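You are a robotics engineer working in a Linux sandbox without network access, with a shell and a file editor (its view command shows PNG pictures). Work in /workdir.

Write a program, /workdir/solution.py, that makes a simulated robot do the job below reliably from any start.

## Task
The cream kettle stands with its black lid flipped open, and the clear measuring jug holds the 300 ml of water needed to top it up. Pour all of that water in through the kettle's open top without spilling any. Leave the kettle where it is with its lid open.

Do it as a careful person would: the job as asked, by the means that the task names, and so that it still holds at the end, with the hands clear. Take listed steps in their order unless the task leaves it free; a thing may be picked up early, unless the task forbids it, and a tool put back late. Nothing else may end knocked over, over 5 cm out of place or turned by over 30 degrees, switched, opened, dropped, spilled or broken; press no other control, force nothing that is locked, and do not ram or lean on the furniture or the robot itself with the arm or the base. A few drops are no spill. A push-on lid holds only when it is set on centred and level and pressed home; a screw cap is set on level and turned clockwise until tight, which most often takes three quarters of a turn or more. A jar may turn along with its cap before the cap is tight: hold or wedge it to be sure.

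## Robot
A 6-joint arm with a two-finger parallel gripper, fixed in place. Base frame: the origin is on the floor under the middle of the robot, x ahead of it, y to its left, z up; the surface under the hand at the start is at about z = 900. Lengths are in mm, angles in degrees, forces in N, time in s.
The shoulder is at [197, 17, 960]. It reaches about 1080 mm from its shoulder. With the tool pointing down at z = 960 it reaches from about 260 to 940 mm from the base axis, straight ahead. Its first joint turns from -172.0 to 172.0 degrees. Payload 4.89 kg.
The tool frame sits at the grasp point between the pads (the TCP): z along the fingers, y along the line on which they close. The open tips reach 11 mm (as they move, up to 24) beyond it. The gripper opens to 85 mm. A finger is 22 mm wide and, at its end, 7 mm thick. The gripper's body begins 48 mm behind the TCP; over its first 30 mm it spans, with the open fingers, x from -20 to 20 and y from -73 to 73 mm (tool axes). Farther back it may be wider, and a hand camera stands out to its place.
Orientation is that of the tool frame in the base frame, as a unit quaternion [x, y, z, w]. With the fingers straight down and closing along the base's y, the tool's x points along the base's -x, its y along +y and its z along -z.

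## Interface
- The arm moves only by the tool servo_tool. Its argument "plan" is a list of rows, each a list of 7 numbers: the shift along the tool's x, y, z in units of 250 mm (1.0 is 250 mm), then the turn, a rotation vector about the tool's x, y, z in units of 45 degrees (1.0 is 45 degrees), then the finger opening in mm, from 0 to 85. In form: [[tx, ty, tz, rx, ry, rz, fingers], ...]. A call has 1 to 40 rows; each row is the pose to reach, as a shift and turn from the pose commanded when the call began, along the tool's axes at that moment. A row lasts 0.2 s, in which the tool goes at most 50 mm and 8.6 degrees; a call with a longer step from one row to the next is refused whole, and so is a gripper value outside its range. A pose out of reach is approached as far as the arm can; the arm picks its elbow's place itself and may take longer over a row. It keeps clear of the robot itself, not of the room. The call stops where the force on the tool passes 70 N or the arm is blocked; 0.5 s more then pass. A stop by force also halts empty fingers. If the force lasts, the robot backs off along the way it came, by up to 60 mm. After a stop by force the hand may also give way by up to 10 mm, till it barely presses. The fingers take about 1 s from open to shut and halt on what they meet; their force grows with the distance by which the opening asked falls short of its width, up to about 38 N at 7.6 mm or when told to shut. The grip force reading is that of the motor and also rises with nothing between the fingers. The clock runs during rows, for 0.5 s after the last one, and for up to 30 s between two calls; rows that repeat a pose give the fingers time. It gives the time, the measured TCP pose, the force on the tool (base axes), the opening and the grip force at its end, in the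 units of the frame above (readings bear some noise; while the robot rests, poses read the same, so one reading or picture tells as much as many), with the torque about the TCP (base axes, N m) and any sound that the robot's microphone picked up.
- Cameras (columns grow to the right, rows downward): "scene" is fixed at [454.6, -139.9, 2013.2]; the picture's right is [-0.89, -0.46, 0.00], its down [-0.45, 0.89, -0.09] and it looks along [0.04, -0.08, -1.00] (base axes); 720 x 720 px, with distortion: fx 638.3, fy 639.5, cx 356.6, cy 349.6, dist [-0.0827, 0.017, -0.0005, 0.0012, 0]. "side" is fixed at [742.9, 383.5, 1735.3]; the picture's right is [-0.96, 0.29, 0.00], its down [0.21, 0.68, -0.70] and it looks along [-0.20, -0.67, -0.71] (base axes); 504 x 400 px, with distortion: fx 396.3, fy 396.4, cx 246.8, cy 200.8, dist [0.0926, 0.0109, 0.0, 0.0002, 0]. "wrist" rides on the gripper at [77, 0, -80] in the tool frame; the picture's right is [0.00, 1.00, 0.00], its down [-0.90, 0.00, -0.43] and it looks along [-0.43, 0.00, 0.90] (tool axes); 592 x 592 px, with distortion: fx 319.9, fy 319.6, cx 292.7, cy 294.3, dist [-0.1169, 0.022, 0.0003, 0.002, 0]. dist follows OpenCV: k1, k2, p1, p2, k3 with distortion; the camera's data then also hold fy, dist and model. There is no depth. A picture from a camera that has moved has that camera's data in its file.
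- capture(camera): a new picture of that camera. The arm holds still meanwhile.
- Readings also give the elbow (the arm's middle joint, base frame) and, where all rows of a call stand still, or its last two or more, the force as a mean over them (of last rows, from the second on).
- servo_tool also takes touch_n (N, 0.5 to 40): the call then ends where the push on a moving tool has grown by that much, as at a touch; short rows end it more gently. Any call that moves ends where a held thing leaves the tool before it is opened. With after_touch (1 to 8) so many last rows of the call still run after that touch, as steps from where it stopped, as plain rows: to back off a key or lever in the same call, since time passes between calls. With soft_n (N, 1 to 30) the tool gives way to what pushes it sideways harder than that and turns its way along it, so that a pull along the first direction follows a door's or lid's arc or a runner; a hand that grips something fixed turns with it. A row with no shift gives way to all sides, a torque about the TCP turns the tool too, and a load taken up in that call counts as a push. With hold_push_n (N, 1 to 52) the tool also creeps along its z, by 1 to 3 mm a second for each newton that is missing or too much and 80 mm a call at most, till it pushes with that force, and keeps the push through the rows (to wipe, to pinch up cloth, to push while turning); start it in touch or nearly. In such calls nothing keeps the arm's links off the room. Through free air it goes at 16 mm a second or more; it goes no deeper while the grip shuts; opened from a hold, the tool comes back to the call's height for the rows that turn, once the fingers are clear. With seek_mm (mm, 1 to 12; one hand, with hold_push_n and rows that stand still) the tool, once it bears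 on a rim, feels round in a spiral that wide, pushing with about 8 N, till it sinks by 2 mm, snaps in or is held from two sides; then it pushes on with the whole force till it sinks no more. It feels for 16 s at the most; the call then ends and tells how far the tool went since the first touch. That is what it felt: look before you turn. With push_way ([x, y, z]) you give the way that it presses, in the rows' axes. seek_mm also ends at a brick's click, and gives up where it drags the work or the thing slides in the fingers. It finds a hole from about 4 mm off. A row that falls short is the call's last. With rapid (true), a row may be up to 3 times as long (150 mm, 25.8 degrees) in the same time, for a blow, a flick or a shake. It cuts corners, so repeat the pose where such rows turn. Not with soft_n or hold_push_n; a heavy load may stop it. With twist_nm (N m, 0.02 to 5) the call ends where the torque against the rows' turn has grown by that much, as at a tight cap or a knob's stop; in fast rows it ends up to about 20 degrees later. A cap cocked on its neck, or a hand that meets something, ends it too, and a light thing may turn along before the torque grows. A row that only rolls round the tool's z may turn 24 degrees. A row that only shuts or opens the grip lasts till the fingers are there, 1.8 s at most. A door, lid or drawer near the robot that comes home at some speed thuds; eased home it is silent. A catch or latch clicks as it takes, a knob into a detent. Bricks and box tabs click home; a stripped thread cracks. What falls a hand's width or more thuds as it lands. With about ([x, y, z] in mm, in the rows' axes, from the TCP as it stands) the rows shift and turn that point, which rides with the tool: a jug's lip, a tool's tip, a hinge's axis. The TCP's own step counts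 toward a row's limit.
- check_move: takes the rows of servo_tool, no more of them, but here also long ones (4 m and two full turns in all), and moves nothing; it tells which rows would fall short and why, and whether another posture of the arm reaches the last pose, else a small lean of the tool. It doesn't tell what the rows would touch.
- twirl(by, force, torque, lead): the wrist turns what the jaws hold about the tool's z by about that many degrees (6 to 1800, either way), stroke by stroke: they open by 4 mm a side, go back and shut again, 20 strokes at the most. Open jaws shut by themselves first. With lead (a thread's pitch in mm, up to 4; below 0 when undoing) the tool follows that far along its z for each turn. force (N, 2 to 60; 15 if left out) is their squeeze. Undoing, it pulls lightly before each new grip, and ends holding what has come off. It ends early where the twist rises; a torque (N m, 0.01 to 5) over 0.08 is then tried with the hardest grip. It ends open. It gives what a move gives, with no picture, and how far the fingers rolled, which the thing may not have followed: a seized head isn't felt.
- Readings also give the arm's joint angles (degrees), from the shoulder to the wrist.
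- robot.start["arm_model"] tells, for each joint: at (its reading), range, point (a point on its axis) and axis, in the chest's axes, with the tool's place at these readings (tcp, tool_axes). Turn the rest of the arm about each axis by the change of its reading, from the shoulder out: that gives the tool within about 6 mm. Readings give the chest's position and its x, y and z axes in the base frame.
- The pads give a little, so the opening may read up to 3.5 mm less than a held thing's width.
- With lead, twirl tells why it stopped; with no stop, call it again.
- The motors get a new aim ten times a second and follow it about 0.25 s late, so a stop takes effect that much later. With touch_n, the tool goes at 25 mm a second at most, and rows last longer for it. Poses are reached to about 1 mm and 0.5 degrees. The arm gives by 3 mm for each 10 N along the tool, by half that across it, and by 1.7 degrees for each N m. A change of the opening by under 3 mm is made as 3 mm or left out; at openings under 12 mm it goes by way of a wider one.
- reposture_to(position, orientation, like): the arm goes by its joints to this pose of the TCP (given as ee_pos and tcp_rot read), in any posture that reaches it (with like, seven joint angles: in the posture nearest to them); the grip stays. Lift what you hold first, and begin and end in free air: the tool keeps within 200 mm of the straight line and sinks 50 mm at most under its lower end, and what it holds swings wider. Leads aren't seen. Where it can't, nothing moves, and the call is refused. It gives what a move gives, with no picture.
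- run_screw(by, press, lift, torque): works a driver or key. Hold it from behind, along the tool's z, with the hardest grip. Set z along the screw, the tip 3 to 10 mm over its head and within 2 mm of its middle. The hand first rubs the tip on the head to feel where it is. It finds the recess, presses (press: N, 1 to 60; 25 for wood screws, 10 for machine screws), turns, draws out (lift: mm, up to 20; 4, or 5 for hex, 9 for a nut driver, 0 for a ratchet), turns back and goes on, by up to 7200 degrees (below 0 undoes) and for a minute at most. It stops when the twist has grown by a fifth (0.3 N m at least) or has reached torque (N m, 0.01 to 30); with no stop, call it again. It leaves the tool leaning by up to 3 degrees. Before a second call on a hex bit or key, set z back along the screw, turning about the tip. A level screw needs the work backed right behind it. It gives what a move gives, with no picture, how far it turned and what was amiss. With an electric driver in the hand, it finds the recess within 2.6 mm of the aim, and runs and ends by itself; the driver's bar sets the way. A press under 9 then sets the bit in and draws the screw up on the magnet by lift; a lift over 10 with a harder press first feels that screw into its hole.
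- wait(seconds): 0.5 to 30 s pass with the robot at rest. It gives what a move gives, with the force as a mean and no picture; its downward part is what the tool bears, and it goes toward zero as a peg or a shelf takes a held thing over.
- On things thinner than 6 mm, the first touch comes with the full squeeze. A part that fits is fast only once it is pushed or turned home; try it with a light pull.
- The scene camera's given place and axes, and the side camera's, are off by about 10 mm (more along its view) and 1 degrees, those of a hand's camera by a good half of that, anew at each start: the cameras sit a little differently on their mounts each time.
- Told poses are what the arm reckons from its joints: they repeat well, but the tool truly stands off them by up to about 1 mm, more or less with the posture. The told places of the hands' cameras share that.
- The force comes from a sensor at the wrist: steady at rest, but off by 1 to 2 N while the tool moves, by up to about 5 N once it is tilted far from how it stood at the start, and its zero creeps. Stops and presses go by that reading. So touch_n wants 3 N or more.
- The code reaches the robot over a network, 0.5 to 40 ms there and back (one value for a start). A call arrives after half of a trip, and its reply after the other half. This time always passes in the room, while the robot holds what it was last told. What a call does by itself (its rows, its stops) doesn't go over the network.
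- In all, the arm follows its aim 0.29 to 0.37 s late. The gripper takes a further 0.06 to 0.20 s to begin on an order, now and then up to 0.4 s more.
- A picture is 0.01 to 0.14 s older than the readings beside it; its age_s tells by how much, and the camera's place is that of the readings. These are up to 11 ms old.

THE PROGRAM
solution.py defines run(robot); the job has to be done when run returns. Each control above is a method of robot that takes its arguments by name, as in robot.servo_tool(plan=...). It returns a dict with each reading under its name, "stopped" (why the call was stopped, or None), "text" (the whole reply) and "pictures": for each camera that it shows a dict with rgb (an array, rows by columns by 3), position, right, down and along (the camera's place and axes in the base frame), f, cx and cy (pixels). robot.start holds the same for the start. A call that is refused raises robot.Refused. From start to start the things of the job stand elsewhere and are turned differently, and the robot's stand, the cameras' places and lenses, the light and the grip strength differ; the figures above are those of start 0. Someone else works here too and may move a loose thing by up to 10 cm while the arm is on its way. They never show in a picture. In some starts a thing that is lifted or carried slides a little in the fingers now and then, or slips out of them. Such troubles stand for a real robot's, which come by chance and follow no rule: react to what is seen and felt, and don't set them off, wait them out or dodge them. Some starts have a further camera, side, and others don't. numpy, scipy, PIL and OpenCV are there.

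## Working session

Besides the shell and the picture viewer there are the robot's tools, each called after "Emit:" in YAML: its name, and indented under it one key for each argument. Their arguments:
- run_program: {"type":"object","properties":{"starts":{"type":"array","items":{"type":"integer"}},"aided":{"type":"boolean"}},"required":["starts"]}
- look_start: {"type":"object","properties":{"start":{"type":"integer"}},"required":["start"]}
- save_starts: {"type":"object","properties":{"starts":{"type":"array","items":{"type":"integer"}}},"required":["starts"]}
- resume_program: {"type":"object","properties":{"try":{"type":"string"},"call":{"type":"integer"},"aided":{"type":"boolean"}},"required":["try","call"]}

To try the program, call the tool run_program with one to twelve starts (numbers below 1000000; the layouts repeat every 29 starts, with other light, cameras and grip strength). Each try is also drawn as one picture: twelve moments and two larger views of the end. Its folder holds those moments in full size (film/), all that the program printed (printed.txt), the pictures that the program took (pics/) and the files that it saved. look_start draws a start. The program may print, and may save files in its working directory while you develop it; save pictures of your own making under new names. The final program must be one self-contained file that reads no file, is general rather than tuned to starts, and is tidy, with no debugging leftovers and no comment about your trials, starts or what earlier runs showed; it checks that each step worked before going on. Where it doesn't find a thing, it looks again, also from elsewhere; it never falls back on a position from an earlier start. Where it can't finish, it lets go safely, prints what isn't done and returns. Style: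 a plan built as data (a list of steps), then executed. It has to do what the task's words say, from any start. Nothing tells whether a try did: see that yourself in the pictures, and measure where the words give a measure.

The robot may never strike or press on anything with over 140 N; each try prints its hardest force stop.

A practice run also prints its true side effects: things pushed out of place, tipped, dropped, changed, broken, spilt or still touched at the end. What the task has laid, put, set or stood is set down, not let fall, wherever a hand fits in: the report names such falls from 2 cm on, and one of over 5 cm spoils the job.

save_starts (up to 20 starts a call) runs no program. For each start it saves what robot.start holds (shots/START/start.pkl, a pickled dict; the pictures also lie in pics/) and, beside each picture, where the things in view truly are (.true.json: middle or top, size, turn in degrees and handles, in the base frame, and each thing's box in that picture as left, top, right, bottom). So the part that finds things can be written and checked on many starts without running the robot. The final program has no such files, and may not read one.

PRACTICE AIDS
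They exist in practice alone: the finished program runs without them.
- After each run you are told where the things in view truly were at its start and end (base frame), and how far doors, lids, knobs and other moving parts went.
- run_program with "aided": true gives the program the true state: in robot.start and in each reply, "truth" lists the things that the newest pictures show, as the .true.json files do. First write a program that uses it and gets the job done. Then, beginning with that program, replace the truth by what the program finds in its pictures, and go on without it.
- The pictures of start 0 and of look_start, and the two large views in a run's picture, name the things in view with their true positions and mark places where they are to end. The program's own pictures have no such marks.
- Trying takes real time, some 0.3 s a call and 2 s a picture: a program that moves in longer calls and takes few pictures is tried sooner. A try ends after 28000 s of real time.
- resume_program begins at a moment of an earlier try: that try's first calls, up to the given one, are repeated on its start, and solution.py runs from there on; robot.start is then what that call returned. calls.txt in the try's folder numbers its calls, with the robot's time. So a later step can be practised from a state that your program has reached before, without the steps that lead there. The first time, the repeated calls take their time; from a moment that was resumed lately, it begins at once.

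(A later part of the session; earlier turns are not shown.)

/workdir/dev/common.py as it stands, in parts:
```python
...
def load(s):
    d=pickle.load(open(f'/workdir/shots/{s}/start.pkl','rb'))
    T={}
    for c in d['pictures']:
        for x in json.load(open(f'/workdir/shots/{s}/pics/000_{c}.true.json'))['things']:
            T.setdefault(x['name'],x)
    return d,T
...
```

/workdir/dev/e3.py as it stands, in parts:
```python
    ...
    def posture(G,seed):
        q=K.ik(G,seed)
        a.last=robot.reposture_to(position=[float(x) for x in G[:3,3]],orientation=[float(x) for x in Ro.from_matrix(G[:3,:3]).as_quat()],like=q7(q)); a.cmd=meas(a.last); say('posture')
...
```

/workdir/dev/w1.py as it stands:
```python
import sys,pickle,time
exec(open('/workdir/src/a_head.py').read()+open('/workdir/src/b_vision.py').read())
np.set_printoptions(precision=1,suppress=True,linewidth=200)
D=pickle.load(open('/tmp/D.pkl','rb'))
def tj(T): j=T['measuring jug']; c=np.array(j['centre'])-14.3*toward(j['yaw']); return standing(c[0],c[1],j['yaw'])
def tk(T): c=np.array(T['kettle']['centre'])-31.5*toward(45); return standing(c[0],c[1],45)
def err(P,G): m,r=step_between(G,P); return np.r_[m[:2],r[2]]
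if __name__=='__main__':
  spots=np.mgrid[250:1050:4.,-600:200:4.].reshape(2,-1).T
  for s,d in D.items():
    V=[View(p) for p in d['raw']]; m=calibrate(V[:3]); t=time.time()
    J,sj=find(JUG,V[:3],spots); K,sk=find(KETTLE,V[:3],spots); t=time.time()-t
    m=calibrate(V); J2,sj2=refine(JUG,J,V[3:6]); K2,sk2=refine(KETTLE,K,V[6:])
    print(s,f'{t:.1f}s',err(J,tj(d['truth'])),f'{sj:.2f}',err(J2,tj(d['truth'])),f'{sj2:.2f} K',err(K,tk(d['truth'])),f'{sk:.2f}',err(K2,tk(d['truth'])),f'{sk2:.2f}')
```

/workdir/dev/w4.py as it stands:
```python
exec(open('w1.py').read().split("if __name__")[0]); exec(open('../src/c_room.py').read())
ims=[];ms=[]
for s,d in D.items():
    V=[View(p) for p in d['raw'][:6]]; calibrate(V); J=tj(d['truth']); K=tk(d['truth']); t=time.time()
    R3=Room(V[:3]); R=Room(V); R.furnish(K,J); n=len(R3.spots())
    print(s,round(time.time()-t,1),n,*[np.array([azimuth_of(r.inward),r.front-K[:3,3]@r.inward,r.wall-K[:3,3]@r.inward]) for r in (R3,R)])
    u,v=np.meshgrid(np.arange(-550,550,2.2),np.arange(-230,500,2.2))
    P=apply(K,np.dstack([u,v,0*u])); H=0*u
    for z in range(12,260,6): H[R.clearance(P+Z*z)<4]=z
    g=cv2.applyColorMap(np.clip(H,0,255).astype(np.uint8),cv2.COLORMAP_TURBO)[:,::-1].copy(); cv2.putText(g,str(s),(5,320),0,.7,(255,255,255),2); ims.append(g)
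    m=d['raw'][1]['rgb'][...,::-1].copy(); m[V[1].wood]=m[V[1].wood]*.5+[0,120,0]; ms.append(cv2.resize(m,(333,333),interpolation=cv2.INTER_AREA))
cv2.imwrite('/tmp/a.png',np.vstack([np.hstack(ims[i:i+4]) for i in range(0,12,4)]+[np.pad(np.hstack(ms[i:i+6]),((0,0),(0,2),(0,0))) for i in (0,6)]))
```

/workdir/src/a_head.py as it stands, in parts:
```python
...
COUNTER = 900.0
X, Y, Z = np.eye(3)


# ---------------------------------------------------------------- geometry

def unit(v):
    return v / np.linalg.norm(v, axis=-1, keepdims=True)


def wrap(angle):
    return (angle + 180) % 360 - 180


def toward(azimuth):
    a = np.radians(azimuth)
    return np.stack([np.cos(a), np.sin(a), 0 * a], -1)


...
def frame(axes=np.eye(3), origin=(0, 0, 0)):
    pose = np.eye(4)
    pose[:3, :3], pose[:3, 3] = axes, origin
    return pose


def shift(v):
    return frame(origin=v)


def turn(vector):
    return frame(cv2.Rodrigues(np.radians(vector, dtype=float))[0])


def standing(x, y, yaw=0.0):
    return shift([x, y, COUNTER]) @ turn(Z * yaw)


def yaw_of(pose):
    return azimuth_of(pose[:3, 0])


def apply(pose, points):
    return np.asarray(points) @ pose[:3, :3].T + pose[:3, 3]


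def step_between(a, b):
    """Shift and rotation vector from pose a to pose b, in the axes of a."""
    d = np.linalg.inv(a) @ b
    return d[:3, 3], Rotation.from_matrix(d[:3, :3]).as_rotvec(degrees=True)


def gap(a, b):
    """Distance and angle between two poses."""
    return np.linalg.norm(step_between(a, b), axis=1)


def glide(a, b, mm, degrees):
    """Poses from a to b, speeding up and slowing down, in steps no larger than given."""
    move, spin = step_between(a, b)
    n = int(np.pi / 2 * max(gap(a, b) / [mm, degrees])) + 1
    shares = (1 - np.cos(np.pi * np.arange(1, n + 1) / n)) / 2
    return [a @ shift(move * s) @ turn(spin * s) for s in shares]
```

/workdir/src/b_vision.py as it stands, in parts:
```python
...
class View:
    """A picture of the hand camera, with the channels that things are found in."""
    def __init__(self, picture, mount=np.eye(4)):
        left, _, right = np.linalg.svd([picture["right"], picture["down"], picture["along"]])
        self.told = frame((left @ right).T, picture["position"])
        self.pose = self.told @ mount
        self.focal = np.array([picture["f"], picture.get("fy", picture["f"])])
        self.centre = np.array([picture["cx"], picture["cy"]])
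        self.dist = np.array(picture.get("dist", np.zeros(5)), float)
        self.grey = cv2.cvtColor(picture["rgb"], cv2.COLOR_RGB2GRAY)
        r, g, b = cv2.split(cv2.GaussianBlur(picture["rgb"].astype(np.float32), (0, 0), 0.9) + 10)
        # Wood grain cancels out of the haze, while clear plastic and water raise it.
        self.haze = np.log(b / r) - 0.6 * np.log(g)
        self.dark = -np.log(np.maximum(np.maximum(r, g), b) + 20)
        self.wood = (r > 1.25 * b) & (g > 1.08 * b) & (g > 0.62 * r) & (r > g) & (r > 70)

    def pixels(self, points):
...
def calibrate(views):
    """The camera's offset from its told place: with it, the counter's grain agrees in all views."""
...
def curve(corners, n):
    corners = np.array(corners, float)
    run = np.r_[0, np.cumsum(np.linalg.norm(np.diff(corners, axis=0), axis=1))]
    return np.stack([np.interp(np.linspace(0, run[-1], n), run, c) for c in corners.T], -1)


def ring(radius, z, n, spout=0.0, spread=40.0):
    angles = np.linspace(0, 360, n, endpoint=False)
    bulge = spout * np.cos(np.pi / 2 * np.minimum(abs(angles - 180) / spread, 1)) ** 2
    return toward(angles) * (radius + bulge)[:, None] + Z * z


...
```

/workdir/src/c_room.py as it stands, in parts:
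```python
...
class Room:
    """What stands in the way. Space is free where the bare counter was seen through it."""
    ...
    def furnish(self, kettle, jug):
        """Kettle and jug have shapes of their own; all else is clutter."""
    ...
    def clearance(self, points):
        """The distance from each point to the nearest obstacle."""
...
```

View /tmp/a.png

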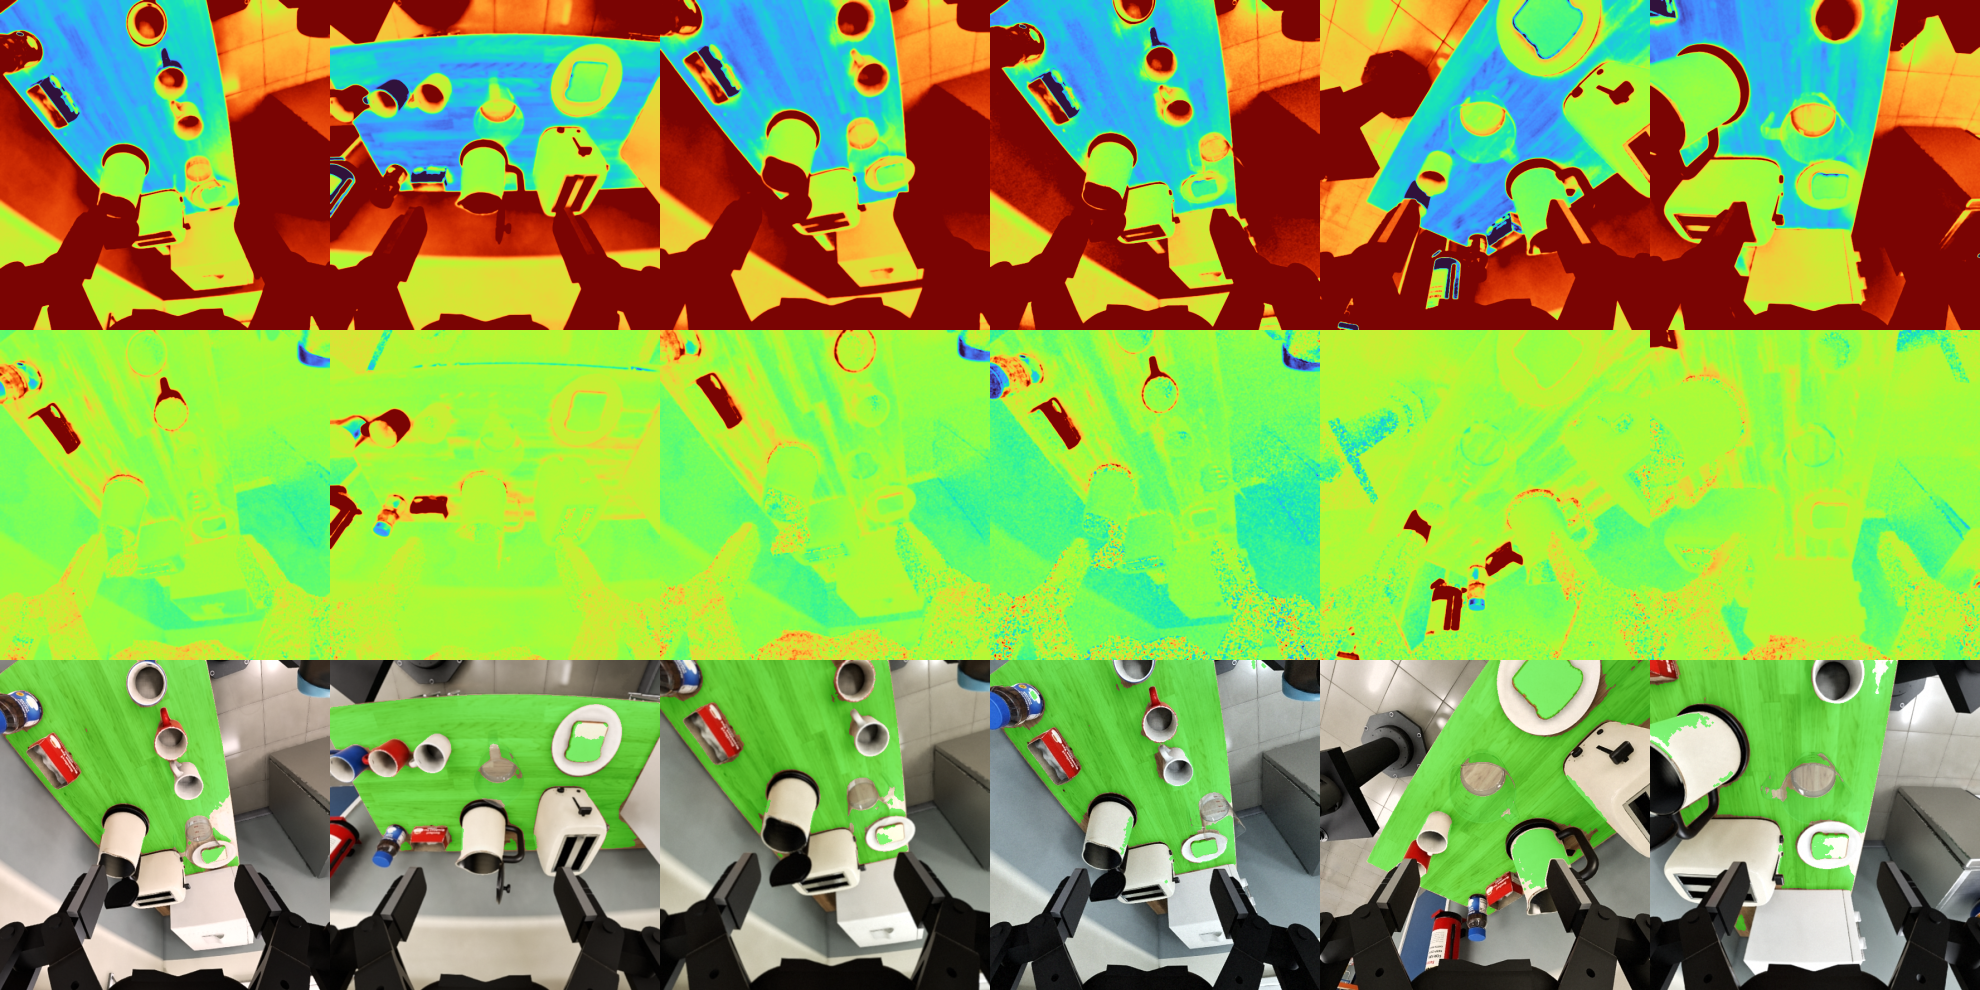

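```bash
cd /workdir/src; python - <<'E'
s=open('b_vision.py').read()
s=s.replace("""        self.wood = (r > 1.25 * b) & (g > 1.08 * b) & (g > 0.62 * r) & (r > g) & (r > 70)
""","""        self.wood = (r > 1.4 * b) & (g > b) & (g > 0.62 * r) & (g > 100)
        if self.wood.any():
            hue = np.log(r / g) - 0.4 * np.log(r / b)
            haze, hue = (c - np.median(c[self.wood]) for c in (self.haze, hue))
            self.wood = ndimage.binary_opening((haze < 0.11) & (haze > -0.2) & (abs(hue) < 0.08),
                                               iterations=2)
""")
open('b_vision.py','w').write(s)
E
cd ../dev; sed -i 's/+\[np.pad.*$/))/' w4.py; python w4.py
```

```text
0 0.6 23069 [ -45.  -400.2  193.7] [ -45.  -400.2  193.7]
11 0.6 27760 [ -45.  -400.2  188.1] [ -45.  -400.2  188.1]
13 0.6 31368 [ -45.  -405.9  182.4] [ -45.  -405.9  182.4]
15 0.6 26638 [ -45.  -400.9  187.4] [ -45.  -400.9  193. ]
2 0.5 25842 [ -45.  -395.3  187.4] [ -45.  -400.9  187.4]
20 0.5 33114 [ -45.  -413.   186.7] [ -45.  -413.   186.7]
22 0.5 27834 [ -45.  -470.2  123.7] [ -45.  -470.2  123.7]
25 0.6 28339 [ -45.  -447.6  157.7] [ -45.  -447.6  157.7]
26 0.7 23057 [ -45.  -405.9  188.1] [ -45.  -405.9  188.1]
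27 0.7 26305 [ -45.  -359.2  223.4] [ -45.  -359.2  223.4]
5 0.7 27081 [ -45.  -444.1  155.6] [ -45.  -444.1  155.6]
6 0.6 26369 [ -45.  -465.3  122.2] [ -45.  -465.3  123. ]
```

View /tmp/a.png

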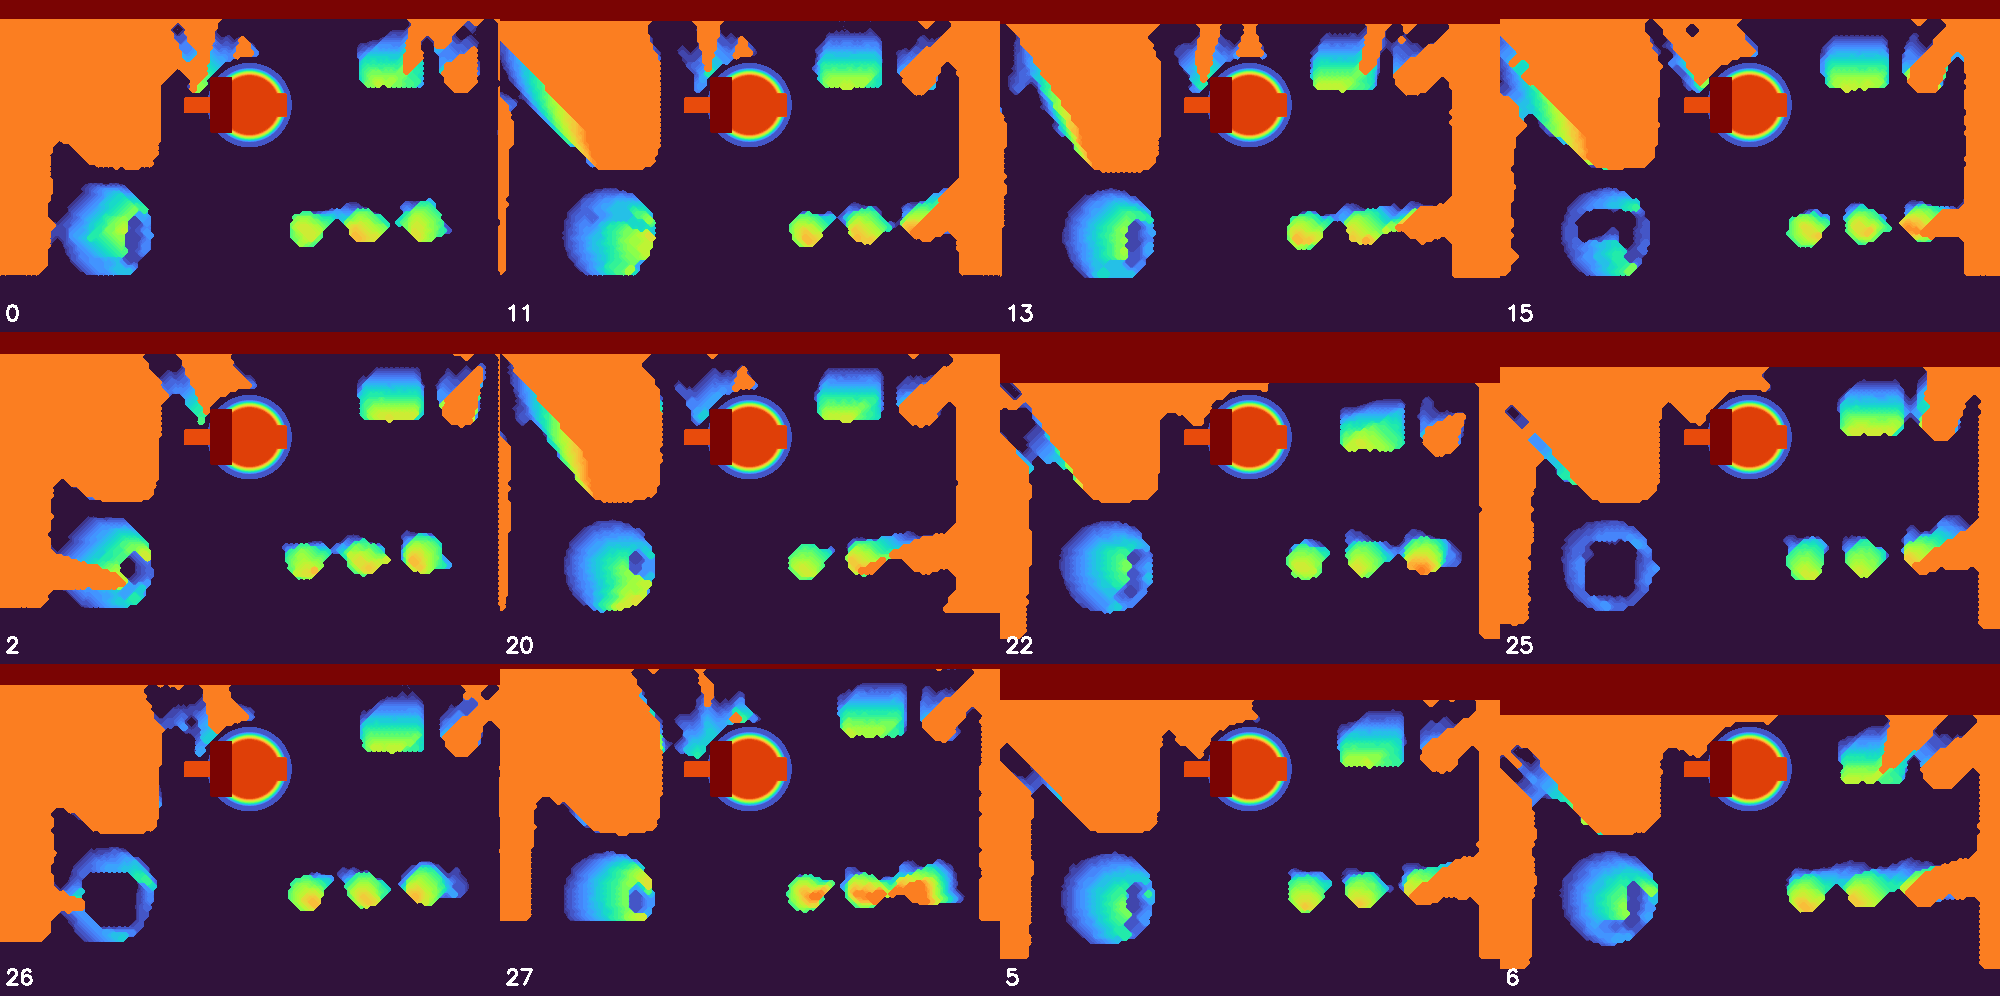

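```bash
cd /workdir/src; python - <<'E'
s=open('a_head.py').read()
s=s.replace('''X, Y, Z = np.eye(3)
''','''X, Y, Z = np.eye(3)


class Setback(Exception):
    """A step didn't work."""
''')
open('a_head.py','w').write(s)
E
cat > d_plan.py <<'E'
# ------------------------------------------------------------------- paths

HUB = (430, 60, 1300)                   # free air, where the wrist may turn over
UPRIGHT = (-15, 0, 70, 65, 90, 0)       # posture for looking and for the top grip
FLIPPED = (-15, 0, 110, 0, -110, 15)    # posture for the side grip
CAMERA = np.array([77, 0, -80])
RIM = 212                               # of the kettle
LIP = np.array([-72, 0, 143])           # of the jug
TILTS, LIP_OVER_RIM = (45, 60, 70, 85, 103), (88, 52, 38, 25, 25)

# pose: of the tool on the jug; width: least and most that the handle reads; back: length of the approach
Grip = namedtuple("Grip", "pose posture opening width back")


def side_grip(lean):
    axes = turn(X * lean) @ frame(np.c_[Y, X, -Z])
    return Grip(shift([95, 0, 92]) @ axes @ shift(-12 * Z), FLIPPED, 24, (6, 15), 70)


def top_grip(roll):
    return Grip(shift([90, 0, 108]) @ turn(Z * roll) @ turn(X * 180), UPRIGHT, 46, (17, 26), 140)


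def lookout(target, distance, heading, lean):
    """The tool's pose for a look at the target, along a line that leans toward the heading."""
    axes = (turn(Z * heading) @ turn(Y * (192 - lean)))[:3, :3]
    sight = apply(turn(Z * heading) @ turn(-Y * lean), -Z)
    return frame(axes, target - distance * sight - axes @ CAMERA)


def at_hub(pose):
    return frame(pose[:3, :3], HUB)


def raised(pose):
    return shift(Z * max(0, COUNTER + 250 - pose[2, 3])) @ pose


def way_out(tool, grip):
    clear = tool @ shift(-grip.back * Z)
    return [tool, clear, raised(clear), at_hub(tool)]


def swivelling(start, end, angle):
    """The jug's poses as it slides from start to end and turns by the angle."""
    n = int(max(abs(angle) / 2.5, gap(start, end)[0] / 4)) + 8
    shares = (1 - np.cos(np.linspace(0, np.pi, n))) / 2
    return [standing(*(start + (end - start) * s)[:2, 3], yaw_of(start) + angle * s) for s in shares]


def pouring(kettle, heading, tilt):
    """The jug's pose with its lip over the kettle's opening."""
    lip = kettle[:3, 3] - 10 * toward(heading) + Z * (RIM + np.interp(tilt, TILTS, LIP_OVER_RIM))
    return shift(lip) @ turn(Z * (heading + 180)) @ turn(-Y * tilt) @ shift(-LIP)


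def carrying(jug, kettle, heading):
    """The jug's poses: lifted, with the kettle in view, and tipped beside the kettle."""
    ready = standing(*(kettle[:3, 3] + 250 * toward(heading + 90))[:2], heading + 180)
    aside = 70 * toward(heading + 90) - 30 * toward(heading) + 10 * Z
    return [shift(Z * RIM) @ jug, shift(Z * RIM) @ ready,
            shift(aside) @ pouring(kettle, heading, TILTS[0] - 10)]


JUG_SKIN = np.r_[ring(58, 30, 16), ring(57, 85, 16), ring(60, 144, 16), [LIP],
                 curve([(70, 0, 138), (100, 0, 134), (102, 0, 32)], 7)]


def hand_balls(opening):
    """Centres and radii of balls that cover the hand, in the tool's frame."""
    finger = [(opening / 2 + 5, 14, 12), (opening / 2 + 5, -8, 12), (opening / 2 + 26, -28, 16),
              (54, -60, 22)]
    return np.array([(0, side * y, z, r) for y, z, r in finger for side in (1, -1)]
                    + [(0, 0, z, 42) for z in (-75, -110, -150, -190)]
                    + [(-30, 0, -92, 28), (77, 0, -88, 22)])


class Chain:
    """The arm's kinematics."""

    def __init__(self, start):
        model = start["arm_model"]
        chest = frame(np.transpose(start["chest axes"]), start["chest position"])
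        self.real = np.any(model["axis"], axis=1)
        self.at, self.limits, points, axes = (np.array(model[key], float)[self.real]
                                              for key in ("at", "range", "point", "axis"))
        self.points, self.axes = apply(chest, points), unit(axes @ chest[:3, :3].T)
        self.tool = measured(start)

    def forward(self, joints):
        pose, points, axes = np.eye(4), [], []
        for point, axis, angle in zip(self.points, self.axes, joints - self.at):
            points.append(apply(pose, point))
            axes.append(pose[:3, :3] @ axis)
            link = turn(axis * angle)
            link[:3, 3] = point - link[:3, :3] @ point
            pose = pose @ link
        return pose @ self.tool, np.array(points), np.array(axes)

    def solve(self, goal, joints):
        """The joints for a pose, nearest to the given ones; None where there are none."""
        for _ in range(15):
            tool, points, axes = self.forward(joints)
            spin = Rotation.from_matrix(goal[:3, :3] @ tool[:3, :3].T).as_rotvec()
            error = np.r_[(goal[:3, 3] - tool[:3, 3]) / 300, spin]
            if np.linalg.norm(error) < 3e-3:
                return joints
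            jacobian = np.c_[np.cross(axes, tool[:3, 3] - points) / 300, axes].T
            change = np.linalg.solve(jacobian.T @ jacobian + 1e-4 * np.eye(6), jacobian.T @ error)
            joints = joints + np.degrees(change) / max(1, abs(change).max() / 0.4)
        return None

    def settle(self, goal, posture):
        """The joints for a pose, in that posture."""
        joints = np.array(posture, float)
        for pose in glide(self.forward(joints)[0], goal, 150, 30):
            joints = self.solve(pose, joints)
            if joints is None:
                break
        return joints

    def comfortable(self, joints):
        """Off the joints' limits, and neither elbow nor wrist stretched straight."""
        return (joints is not None and joints[2] > 15 and 15 < abs(joints[4]) < 165
                and np.all(abs(joints - self.limits.mean(1)) < np.diff(self.limits)[:, 0] / 2 - 6))

    def link_centres(self, joints):
        _, p, axes = self.forward(joints)
        return curve([p[1], p[2] + 130 * axes[2], *p[2:]], 24)


class Planner:
    """Chooses grips and paths that the arm can follow without touching anything."""

    def __init__(self, chain, room):
        self.chain, self.room = chain, room

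    @staticmethod
    def traced(path):
        return np.array([path[0]] + [pose for a, b in zip(path, path[1:])
                                     for pose in glide(a, b, 35, 12)])

    def gaps(self, poses, points):
        return self.room.clearance(points @ poses[:, :3, :3].transpose(0, 2, 1) + poses[:, None, :3, 3])

    def jug_passes(self, path, margin):
        gaps = self.gaps(self.traced(path), JUG_SKIN).min(1)
        return gaps.min() >= min(margin, gaps[0] - 2, gaps[-1] - 2 if path[-1][2, 2] > 0.99 else margin)

    def arm_passes(self, path, posture, opening, margin):
        """Whether the tool can follow a path that starts at the hub."""
        poses, balls = self.traced(path), hand_balls(opening)
        if (self.gaps(poses, balls[:, :3]) - balls[:, 3]).min() < margin:
            return False
        joints, links = self.chain.settle(poses[0], posture), []
        for pose in poses:
            joints = None if joints is None else self.chain.solve(pose, joints)
            if not self.chain.comfortable(joints):
                return False
            links.append(self.chain.link_centres(joints))
        return self.room.clearance(np.array(links)).min() >= 55 + margin

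    def possible(self, grip, moves, margin):
        """Whether the jug can be gripped at the first of these poses and moved through the others."""
        path = way_out(moves[0] @ grip.pose, grip)[::-1] + [jug @ grip.pose for jug in moves[1:]]
        if grip.posture == UPRIGHT:
            path += way_out(path[-1], grip)
        return self.jug_passes(moves, margin) and self.arm_passes(path, grip.posture, grip.opening, margin)

    def pour(self, jug, margin):
        """A side grip and a heading to pour along, or None."""
        kettle = self.room.kettle
        for lean, offset in itertools.product((70, 60), (5, 20, -10, 35)):
            grip, heading = side_grip(lean), yaw_of(kettle) + offset
            moves = [jug, *carrying(jug, kettle, heading), *(pouring(kettle, heading, t) for t in TILTS)]
            if self.possible(grip, moves, margin):
                return grip, heading
        return None

    def swivel(self, start, end, margin):
        """A top grip and an angle that take the jug from start to end, or None."""
        short = wrap(yaw_of(end) - yaw_of(start))
        for angle, roll in itertools.product((short, short - np.copysign(360, short)), (180, 0)):
            moves = swivelling(start, end, angle)
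            if self.possible(top_grip(roll), moves[:-1:3] + moves[-1:], margin):
                return top_grip(roll), angle
        return None

    def staging(self, jug, margin):
        """A nearby pose that the jug can be swivelled to and poured from, or None."""
        offsets = [np.zeros(3)] + [d * toward(a) for d in (30, 60, 100, 150, 200) for a in range(0, 360, 45)]
        options = sorted(itertools.product(offsets, (0, 15, -15, 30, -30, 50, -50)),
                         key=lambda option: np.linalg.norm(option[0]) + 1.5 * abs(option[1]))
        for offset, skew in options:
            end = standing(*(jug[:3, 3] + offset)[:2], yaw_of(self.room.kettle) + 180 + skew)
            depth = end[:3, 3] @ self.room.inward - self.room.front
            if depth < 80 or self.gaps(end[None], JUG_SKIN).min() < margin + 8:
                continue
            if self.pour(end, margin + 8) and self.swivel(jug, end, margin):
                return end
        return None


def measured(reading):
    return frame(Rotation.from_quat(reading["tcp_rot"]).as_matrix(), reading["ee_pos"])


E
cat > ../dev/w6.py <<'E'
exec(open('w1.py').read().split("if __name__")[0]); exec(open('../src/c_room.py').read()); exec(open('../src/d_plan.py').read())
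import base,kin
E
cat > ../dev/w6.py <<'E'
exec(open('w1.py').read().split("if __name__")[0]); exec(open('../src/c_room.py').read()); exec(open('../src/d_plan.py').read())
ns={}; exec(open('base.py').read()+open('kin.py').read(),ns)
print(abs(ns['side'](70,12,92)-side_grip(70).pose).max(),abs(ns['grasp'](0,90,108,1)-top_grip(0).pose).max(),abs(ns['view']([600,0,900],500,25,28)-lookout(np.array([600,0,900]),500,25,28)).max(),abs(ns['jugpose']([0,0,1200],50,45)-pouring(standing(*(10*toward(50))[:2]),50,45)).max())
for s,d in D.items():
    V=[View(p) for p in d['raw'][:6]]; calibrate(V); J=tj(d['truth']); K=tk(d['truth'])
    R=Room(V); R.furnish(K,J); P=Planner(Chain(pickle.load(open(f'../shots/{s}/start.pkl','rb'))),R); t=time.time()
    r=P.pour(J,10); e=None
    if not r:
        e=P.staging(J,10)
        if e is not None: r=P.pour(e,10); sw=P.swivel(J,e,10)
    print(s,f'{time.time()-t:.1f}s','Y',round(yaw_of(J)),r and (round(np.degrees(np.arccos(-r[0].pose[2,2]))),round(r[1])), None if e is None else ((e-J)[:3,3]@K[:3,:3],round(yaw_of(e)),sw[0].pose[0,0],round(sw[1])))
E
cd ../dev; python w6.py
```

```text
1.1102230246251565e-16 1.2246467991473532e-16 5.551115123125783e-17 2.220446049250313e-16
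0 1.1s Y 52 (70, 50) (array([60., -0.,  0.]), -135, np.float64(1.0), 173)
11 0.2s Y -51 (70, 50) (array([0., 0., 0.]), -135, np.float64(-1.0), -84)
13 1.0s Y -46 (70, 50) (array([60., -0.,  0.]), -135, np.float64(-1.0), -89)
15 3.5s Y -112 None None
2 0.5s Y -44 (70, 50) (array([ 70.7, -70.7,   0. ]), -135, np.float64(-1.0), -91)
20 0.9s Y 143 (70, 50) (array([60., -0.,  0.]), -135, np.float64(1.0), 82)
22 2.0s Y 135 (70, 50) (array([150.,  -0.,   0.]), -135, np.float64(1.0), 90)
25 0.2s Y -63 (70, 50) (array([0., 0., 0.]), -135, np.float64(-1.0), -72)
26 0.2s Y -49 (70, 50) (array([0., 0., 0.]), -135, np.float64(-1.0), -86)
27 1.0s Y 170 (70, 50) (array([60., -0.,  0.]), -135, np.float64(1.0), 55)
5 0.9s Y -65 (70, 50) (array([60., -0.,  0.]), -135, np.float64(-1.0), -70)
6 0.0s Y -135 (70, 50) None
```

```bash
cd /workdir/src; python - <<'E'
s=open('d_plan.py').read()
a=s.index('def side_grip'); b=s.index('def lookout')
s=s[:a].rstrip()+'''

SIDE_GRIP = Grip(shift([95, 0, 92]) @ turn(X * 70) @ frame(np.c_[Y, X, -Z]) @ shift(-12 * Z),
                 FLIPPED, 24, (6, 15), 70)
TOP_GRIPS = [Grip(shift([90, 0, 108]) @ turn(Z * roll) @ turn(X * 180), UPRIGHT, 46, (17, 26), 140)
             for roll in (180, 0)]


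'''+s[b:]
a=s.index('def swivelling'); b=s.index('def pouring')
s=s[:a]+'''def swivelling(start, end, angle, share):
    """The jug's poses as it turns by a share of the angle, slides to the end and turns by the rest."""
    first, last = (np.r_[pose[:2, 3], yaw_of(start) + angle * share] for pose in (start, end))
    corners = [first - (0, 0, angle * share), first, last, last + (0, 0, angle * (1 - share))]
    poses = [start]
    for a, b in zip(corners, corners[1:]):
        size = max(np.linalg.norm((b - a)[:2]) / 6, abs(b - a)[2] / 3.5)
        poses += [standing(*(a + (b - a) * s)) for s in easing(size + 2) if size > 0.1]
    return poses


'''+s[b:]
a=s.index('    def pour(self'); b=s.index('def measured')
s=s[:a]+'''    def heading(self, jug, margin):
        """A direction to pour along after a side grip, or None."""
        kettle = self.room.kettle
        if not self.possible(SIDE_GRIP, [jug], margin):
            return None
        for heading in yaw_of(kettle) + np.array([5, 20, -10, 35]):
            moves = [jug, *carrying(jug, kettle, heading), *(pouring(kettle, heading, t) for t in TILTS)]
            if self.possible(SIDE_GRIP, moves, margin):
                return heading
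        return None

    def swivel(self, start, end, margin):
        """A top grip and the poses that take the jug from start to end, or None."""
        short = wrap(yaw_of(end) - yaw_of(start))
        for angle, share in itertools.product((short, short - np.copysign(360, short)), (1, 0, 0.5)):
            moves = swivelling(start, end, angle, share)
            for grip in TOP_GRIPS:
                if self.possible(grip, moves[:-1:3] + moves[-1:], margin):
                    return grip, moves
        return None

    def staging(self, jug, margin):
        """The least swivel after which the jug can be taken from the side, or None."""
        options = [(x, y, skew) for x, y in itertools.product(range(-450, 451, 30), repeat=2)
                   for skew in (0, 20, -20, 45, -45, 90)]
        for x, y, skew in sorted(options, key=lambda o: np.hypot(*o[:2]) + abs(o[2])):
            end = standing(*(jug[:2, 3] + (x, y)), yaw_of(self.room.kettle) + 180 + skew)
            on_counter = end[:3, 3] @ self.room.inward > self.room.front + 80
            if (on_counter and self.gaps(end[None], JUG_SKIN).min() > margin + 6
                    and self.heading(end, margin + 6) is not None):
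                swivel = self.swivel(jug, end, margin)
                if swivel:
                    return swivel
        return None


'''+s[b:]
s=s.replace("np.array([path[0]] + [pose for","np.array([path[0]] + [pose for")
open('d_plan.py','w').write(s)
s=open('a_head.py').read()
a=s.index('def glide')
s=s[:a]+'''def easing(steps):
    """Shares of a way that speed up and slow down, none larger than one of so many even steps."""
    n = int(np.pi / 2 * steps) + 1
    return (1 - np.cos(np.pi * np.arange(1, n + 1) / n)) / 2


def glide(a, b, mm, degrees):
    """Poses along the straight way from a to b, in steps no larger than given."""
    move, spin = step_between(a, b)
    size = max(np.linalg.norm(move) / mm, np.linalg.norm(spin) / degrees)
    return [a @ shift(move * s) @ turn(spin * s) for s in easing(size)]


'''
open('a_head.py','w').write(s)
E
cat > ../dev/w6.py <<'E'
exec(open('w1.py').read().split("if __name__")[0]); exec(open('../src/c_room.py').read()); exec(open('../src/d_plan.py').read())
rng=np.random.default_rng(0)
for s,d in D.items():
    V=[View(p) for p in d['raw'][:6]]; calibrate(V); J0=tj(d['truth']); K=tk(d['truth'])
    R=Room(V); R.furnish(K,J0); P=Planner(Chain(pickle.load(open(f'../shots/{s}/start.pkl','rb'))),R); out=[]
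    for i in range(8):
        J=J0
        while i:
            J=standing(*(J0[:3,3]+toward(rng.uniform(0,360))*rng.uniform(40,100))[:2],yaw_of(J0)+rng.uniform(-20,20))
            if P.gaps(J[None],JUG_SKIN).min()>8 and J[:3,3]@R.inward>R.front+55: break
        t=time.time(); r=P.heading(J,10); txt='direct'
        if r is None:
            e=P.staging(J,10)
            txt=f'{gap(J,e[1][-1])[0]:.0f}mm/{yaw_of(e[1][-1]):.0f}' if e else f'FAIL{(J-K)[:3,3]@K[:3,:2]}{yaw_of(J):.0f}'
        out.append(f'{txt}({time.time()-t:.0f}s)')
    print(s,*out,flush=True)
E
cd ../dev; timeout 570 python w6.py
```

```text
0 60mm/-135(0s) 108mm/-135(0s) FAIL[119.5 149.5]69(6s) 120mm/-135(0s) FAIL[ 83.3 122.7]32(5s) 67mm/-135(0s) 0mm/-135(0s) 108mm/-135(0s)
11 0mm/-135(0s) FAIL[126.9 209.2]-45(4s) 60mm/-135(0s) 67mm/-135(0s) 60mm/-135(0s) 42mm/-135(0s) 30mm/-135(0s) 30mm/-135(0s)
13 30mm/-135(0s) 0mm/-135(0s) FAIL[ 38.  191.1]-64(4s) 30mm/-135(0s) 67mm/-135(0s) FAIL[140.7 228.9]-29(4s) 60mm/-135(0s) 30mm/-135(0s)
15 335mm/-135(1s) FAIL[-179.6   28.6]-102(6s) 361mm/-135(1s) FAIL[-193.4   45.1]-103(7s) 247mm/-135(1s) 384mm/-135(2s) FAIL[-137.5   46.5]-107(6s) FAIL[-141.6   41.6]-131(6s)
2 67mm/-135(0s) 0mm/-135(0s) 60mm/-135(0s) 30mm/-135(0s) 67mm/-135(0s) 0mm/-135(0s) 30mm/-135(0s) 0mm/-135(0s)
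20 60mm/-135(0s) 67mm/-135(0s) 0mm/-135(0s) 42mm/-135(0s) 30mm/-135(0s) 67mm/-135(0s) 30mm/-135(0s) 67mm/-135(0s)
22 127mm/-135(0s) FAIL[-94.7 149.2]122(11s) FAIL[-64.6 187.3]136(8s) FAIL[-53.3 185.7]146(10s) 42mm/-135(0s) 67mm/-135(0s) 67mm/-135(0s) 150mm/-135(0s)
25 0mm/-135(0s) 0mm/-135(0s) 60mm/-135(0s) 0mm/-135(0s) 30mm/-135(1s) 0mm/-135(0s) 30mm/-135(0s) 30mm/-135(0s)
26 0mm/-135(0s) 30mm/-135(0s) 60mm/-135(0s) FAIL[ 90.4 198. ]-56(6s) FAIL[165.1 195.2]-50(6s) 42mm/-135(0s) 67mm/-135(0s) 30mm/-135(0s)
27 42mm/-135(0s) 30mm/-135(0s) 0mm/-135(0s) 108mm/-135(0s) 67mm/-135(0s) 0mm/-135(0s) 30mm/-135(0s) 95mm/-135(0s)
5 60mm/-135(0s) 67mm/-135(0s) 0mm/-135(0s) 30mm/-135(0s) FAIL[ 72.7 162.7]-52(7s) FAIL[-20. 200.]-52(7s) 0mm/-135(0s) FAIL[ -2.5 190.5]-61(9s)
6 direct(0s) 0mm/-135(0s) direct(0s) 42mm/-135(1s) 30mm/-135(0s) 0mm/-135(0s) FAIL[ 12.9 315.1]-126(8s) direct(0s)
```

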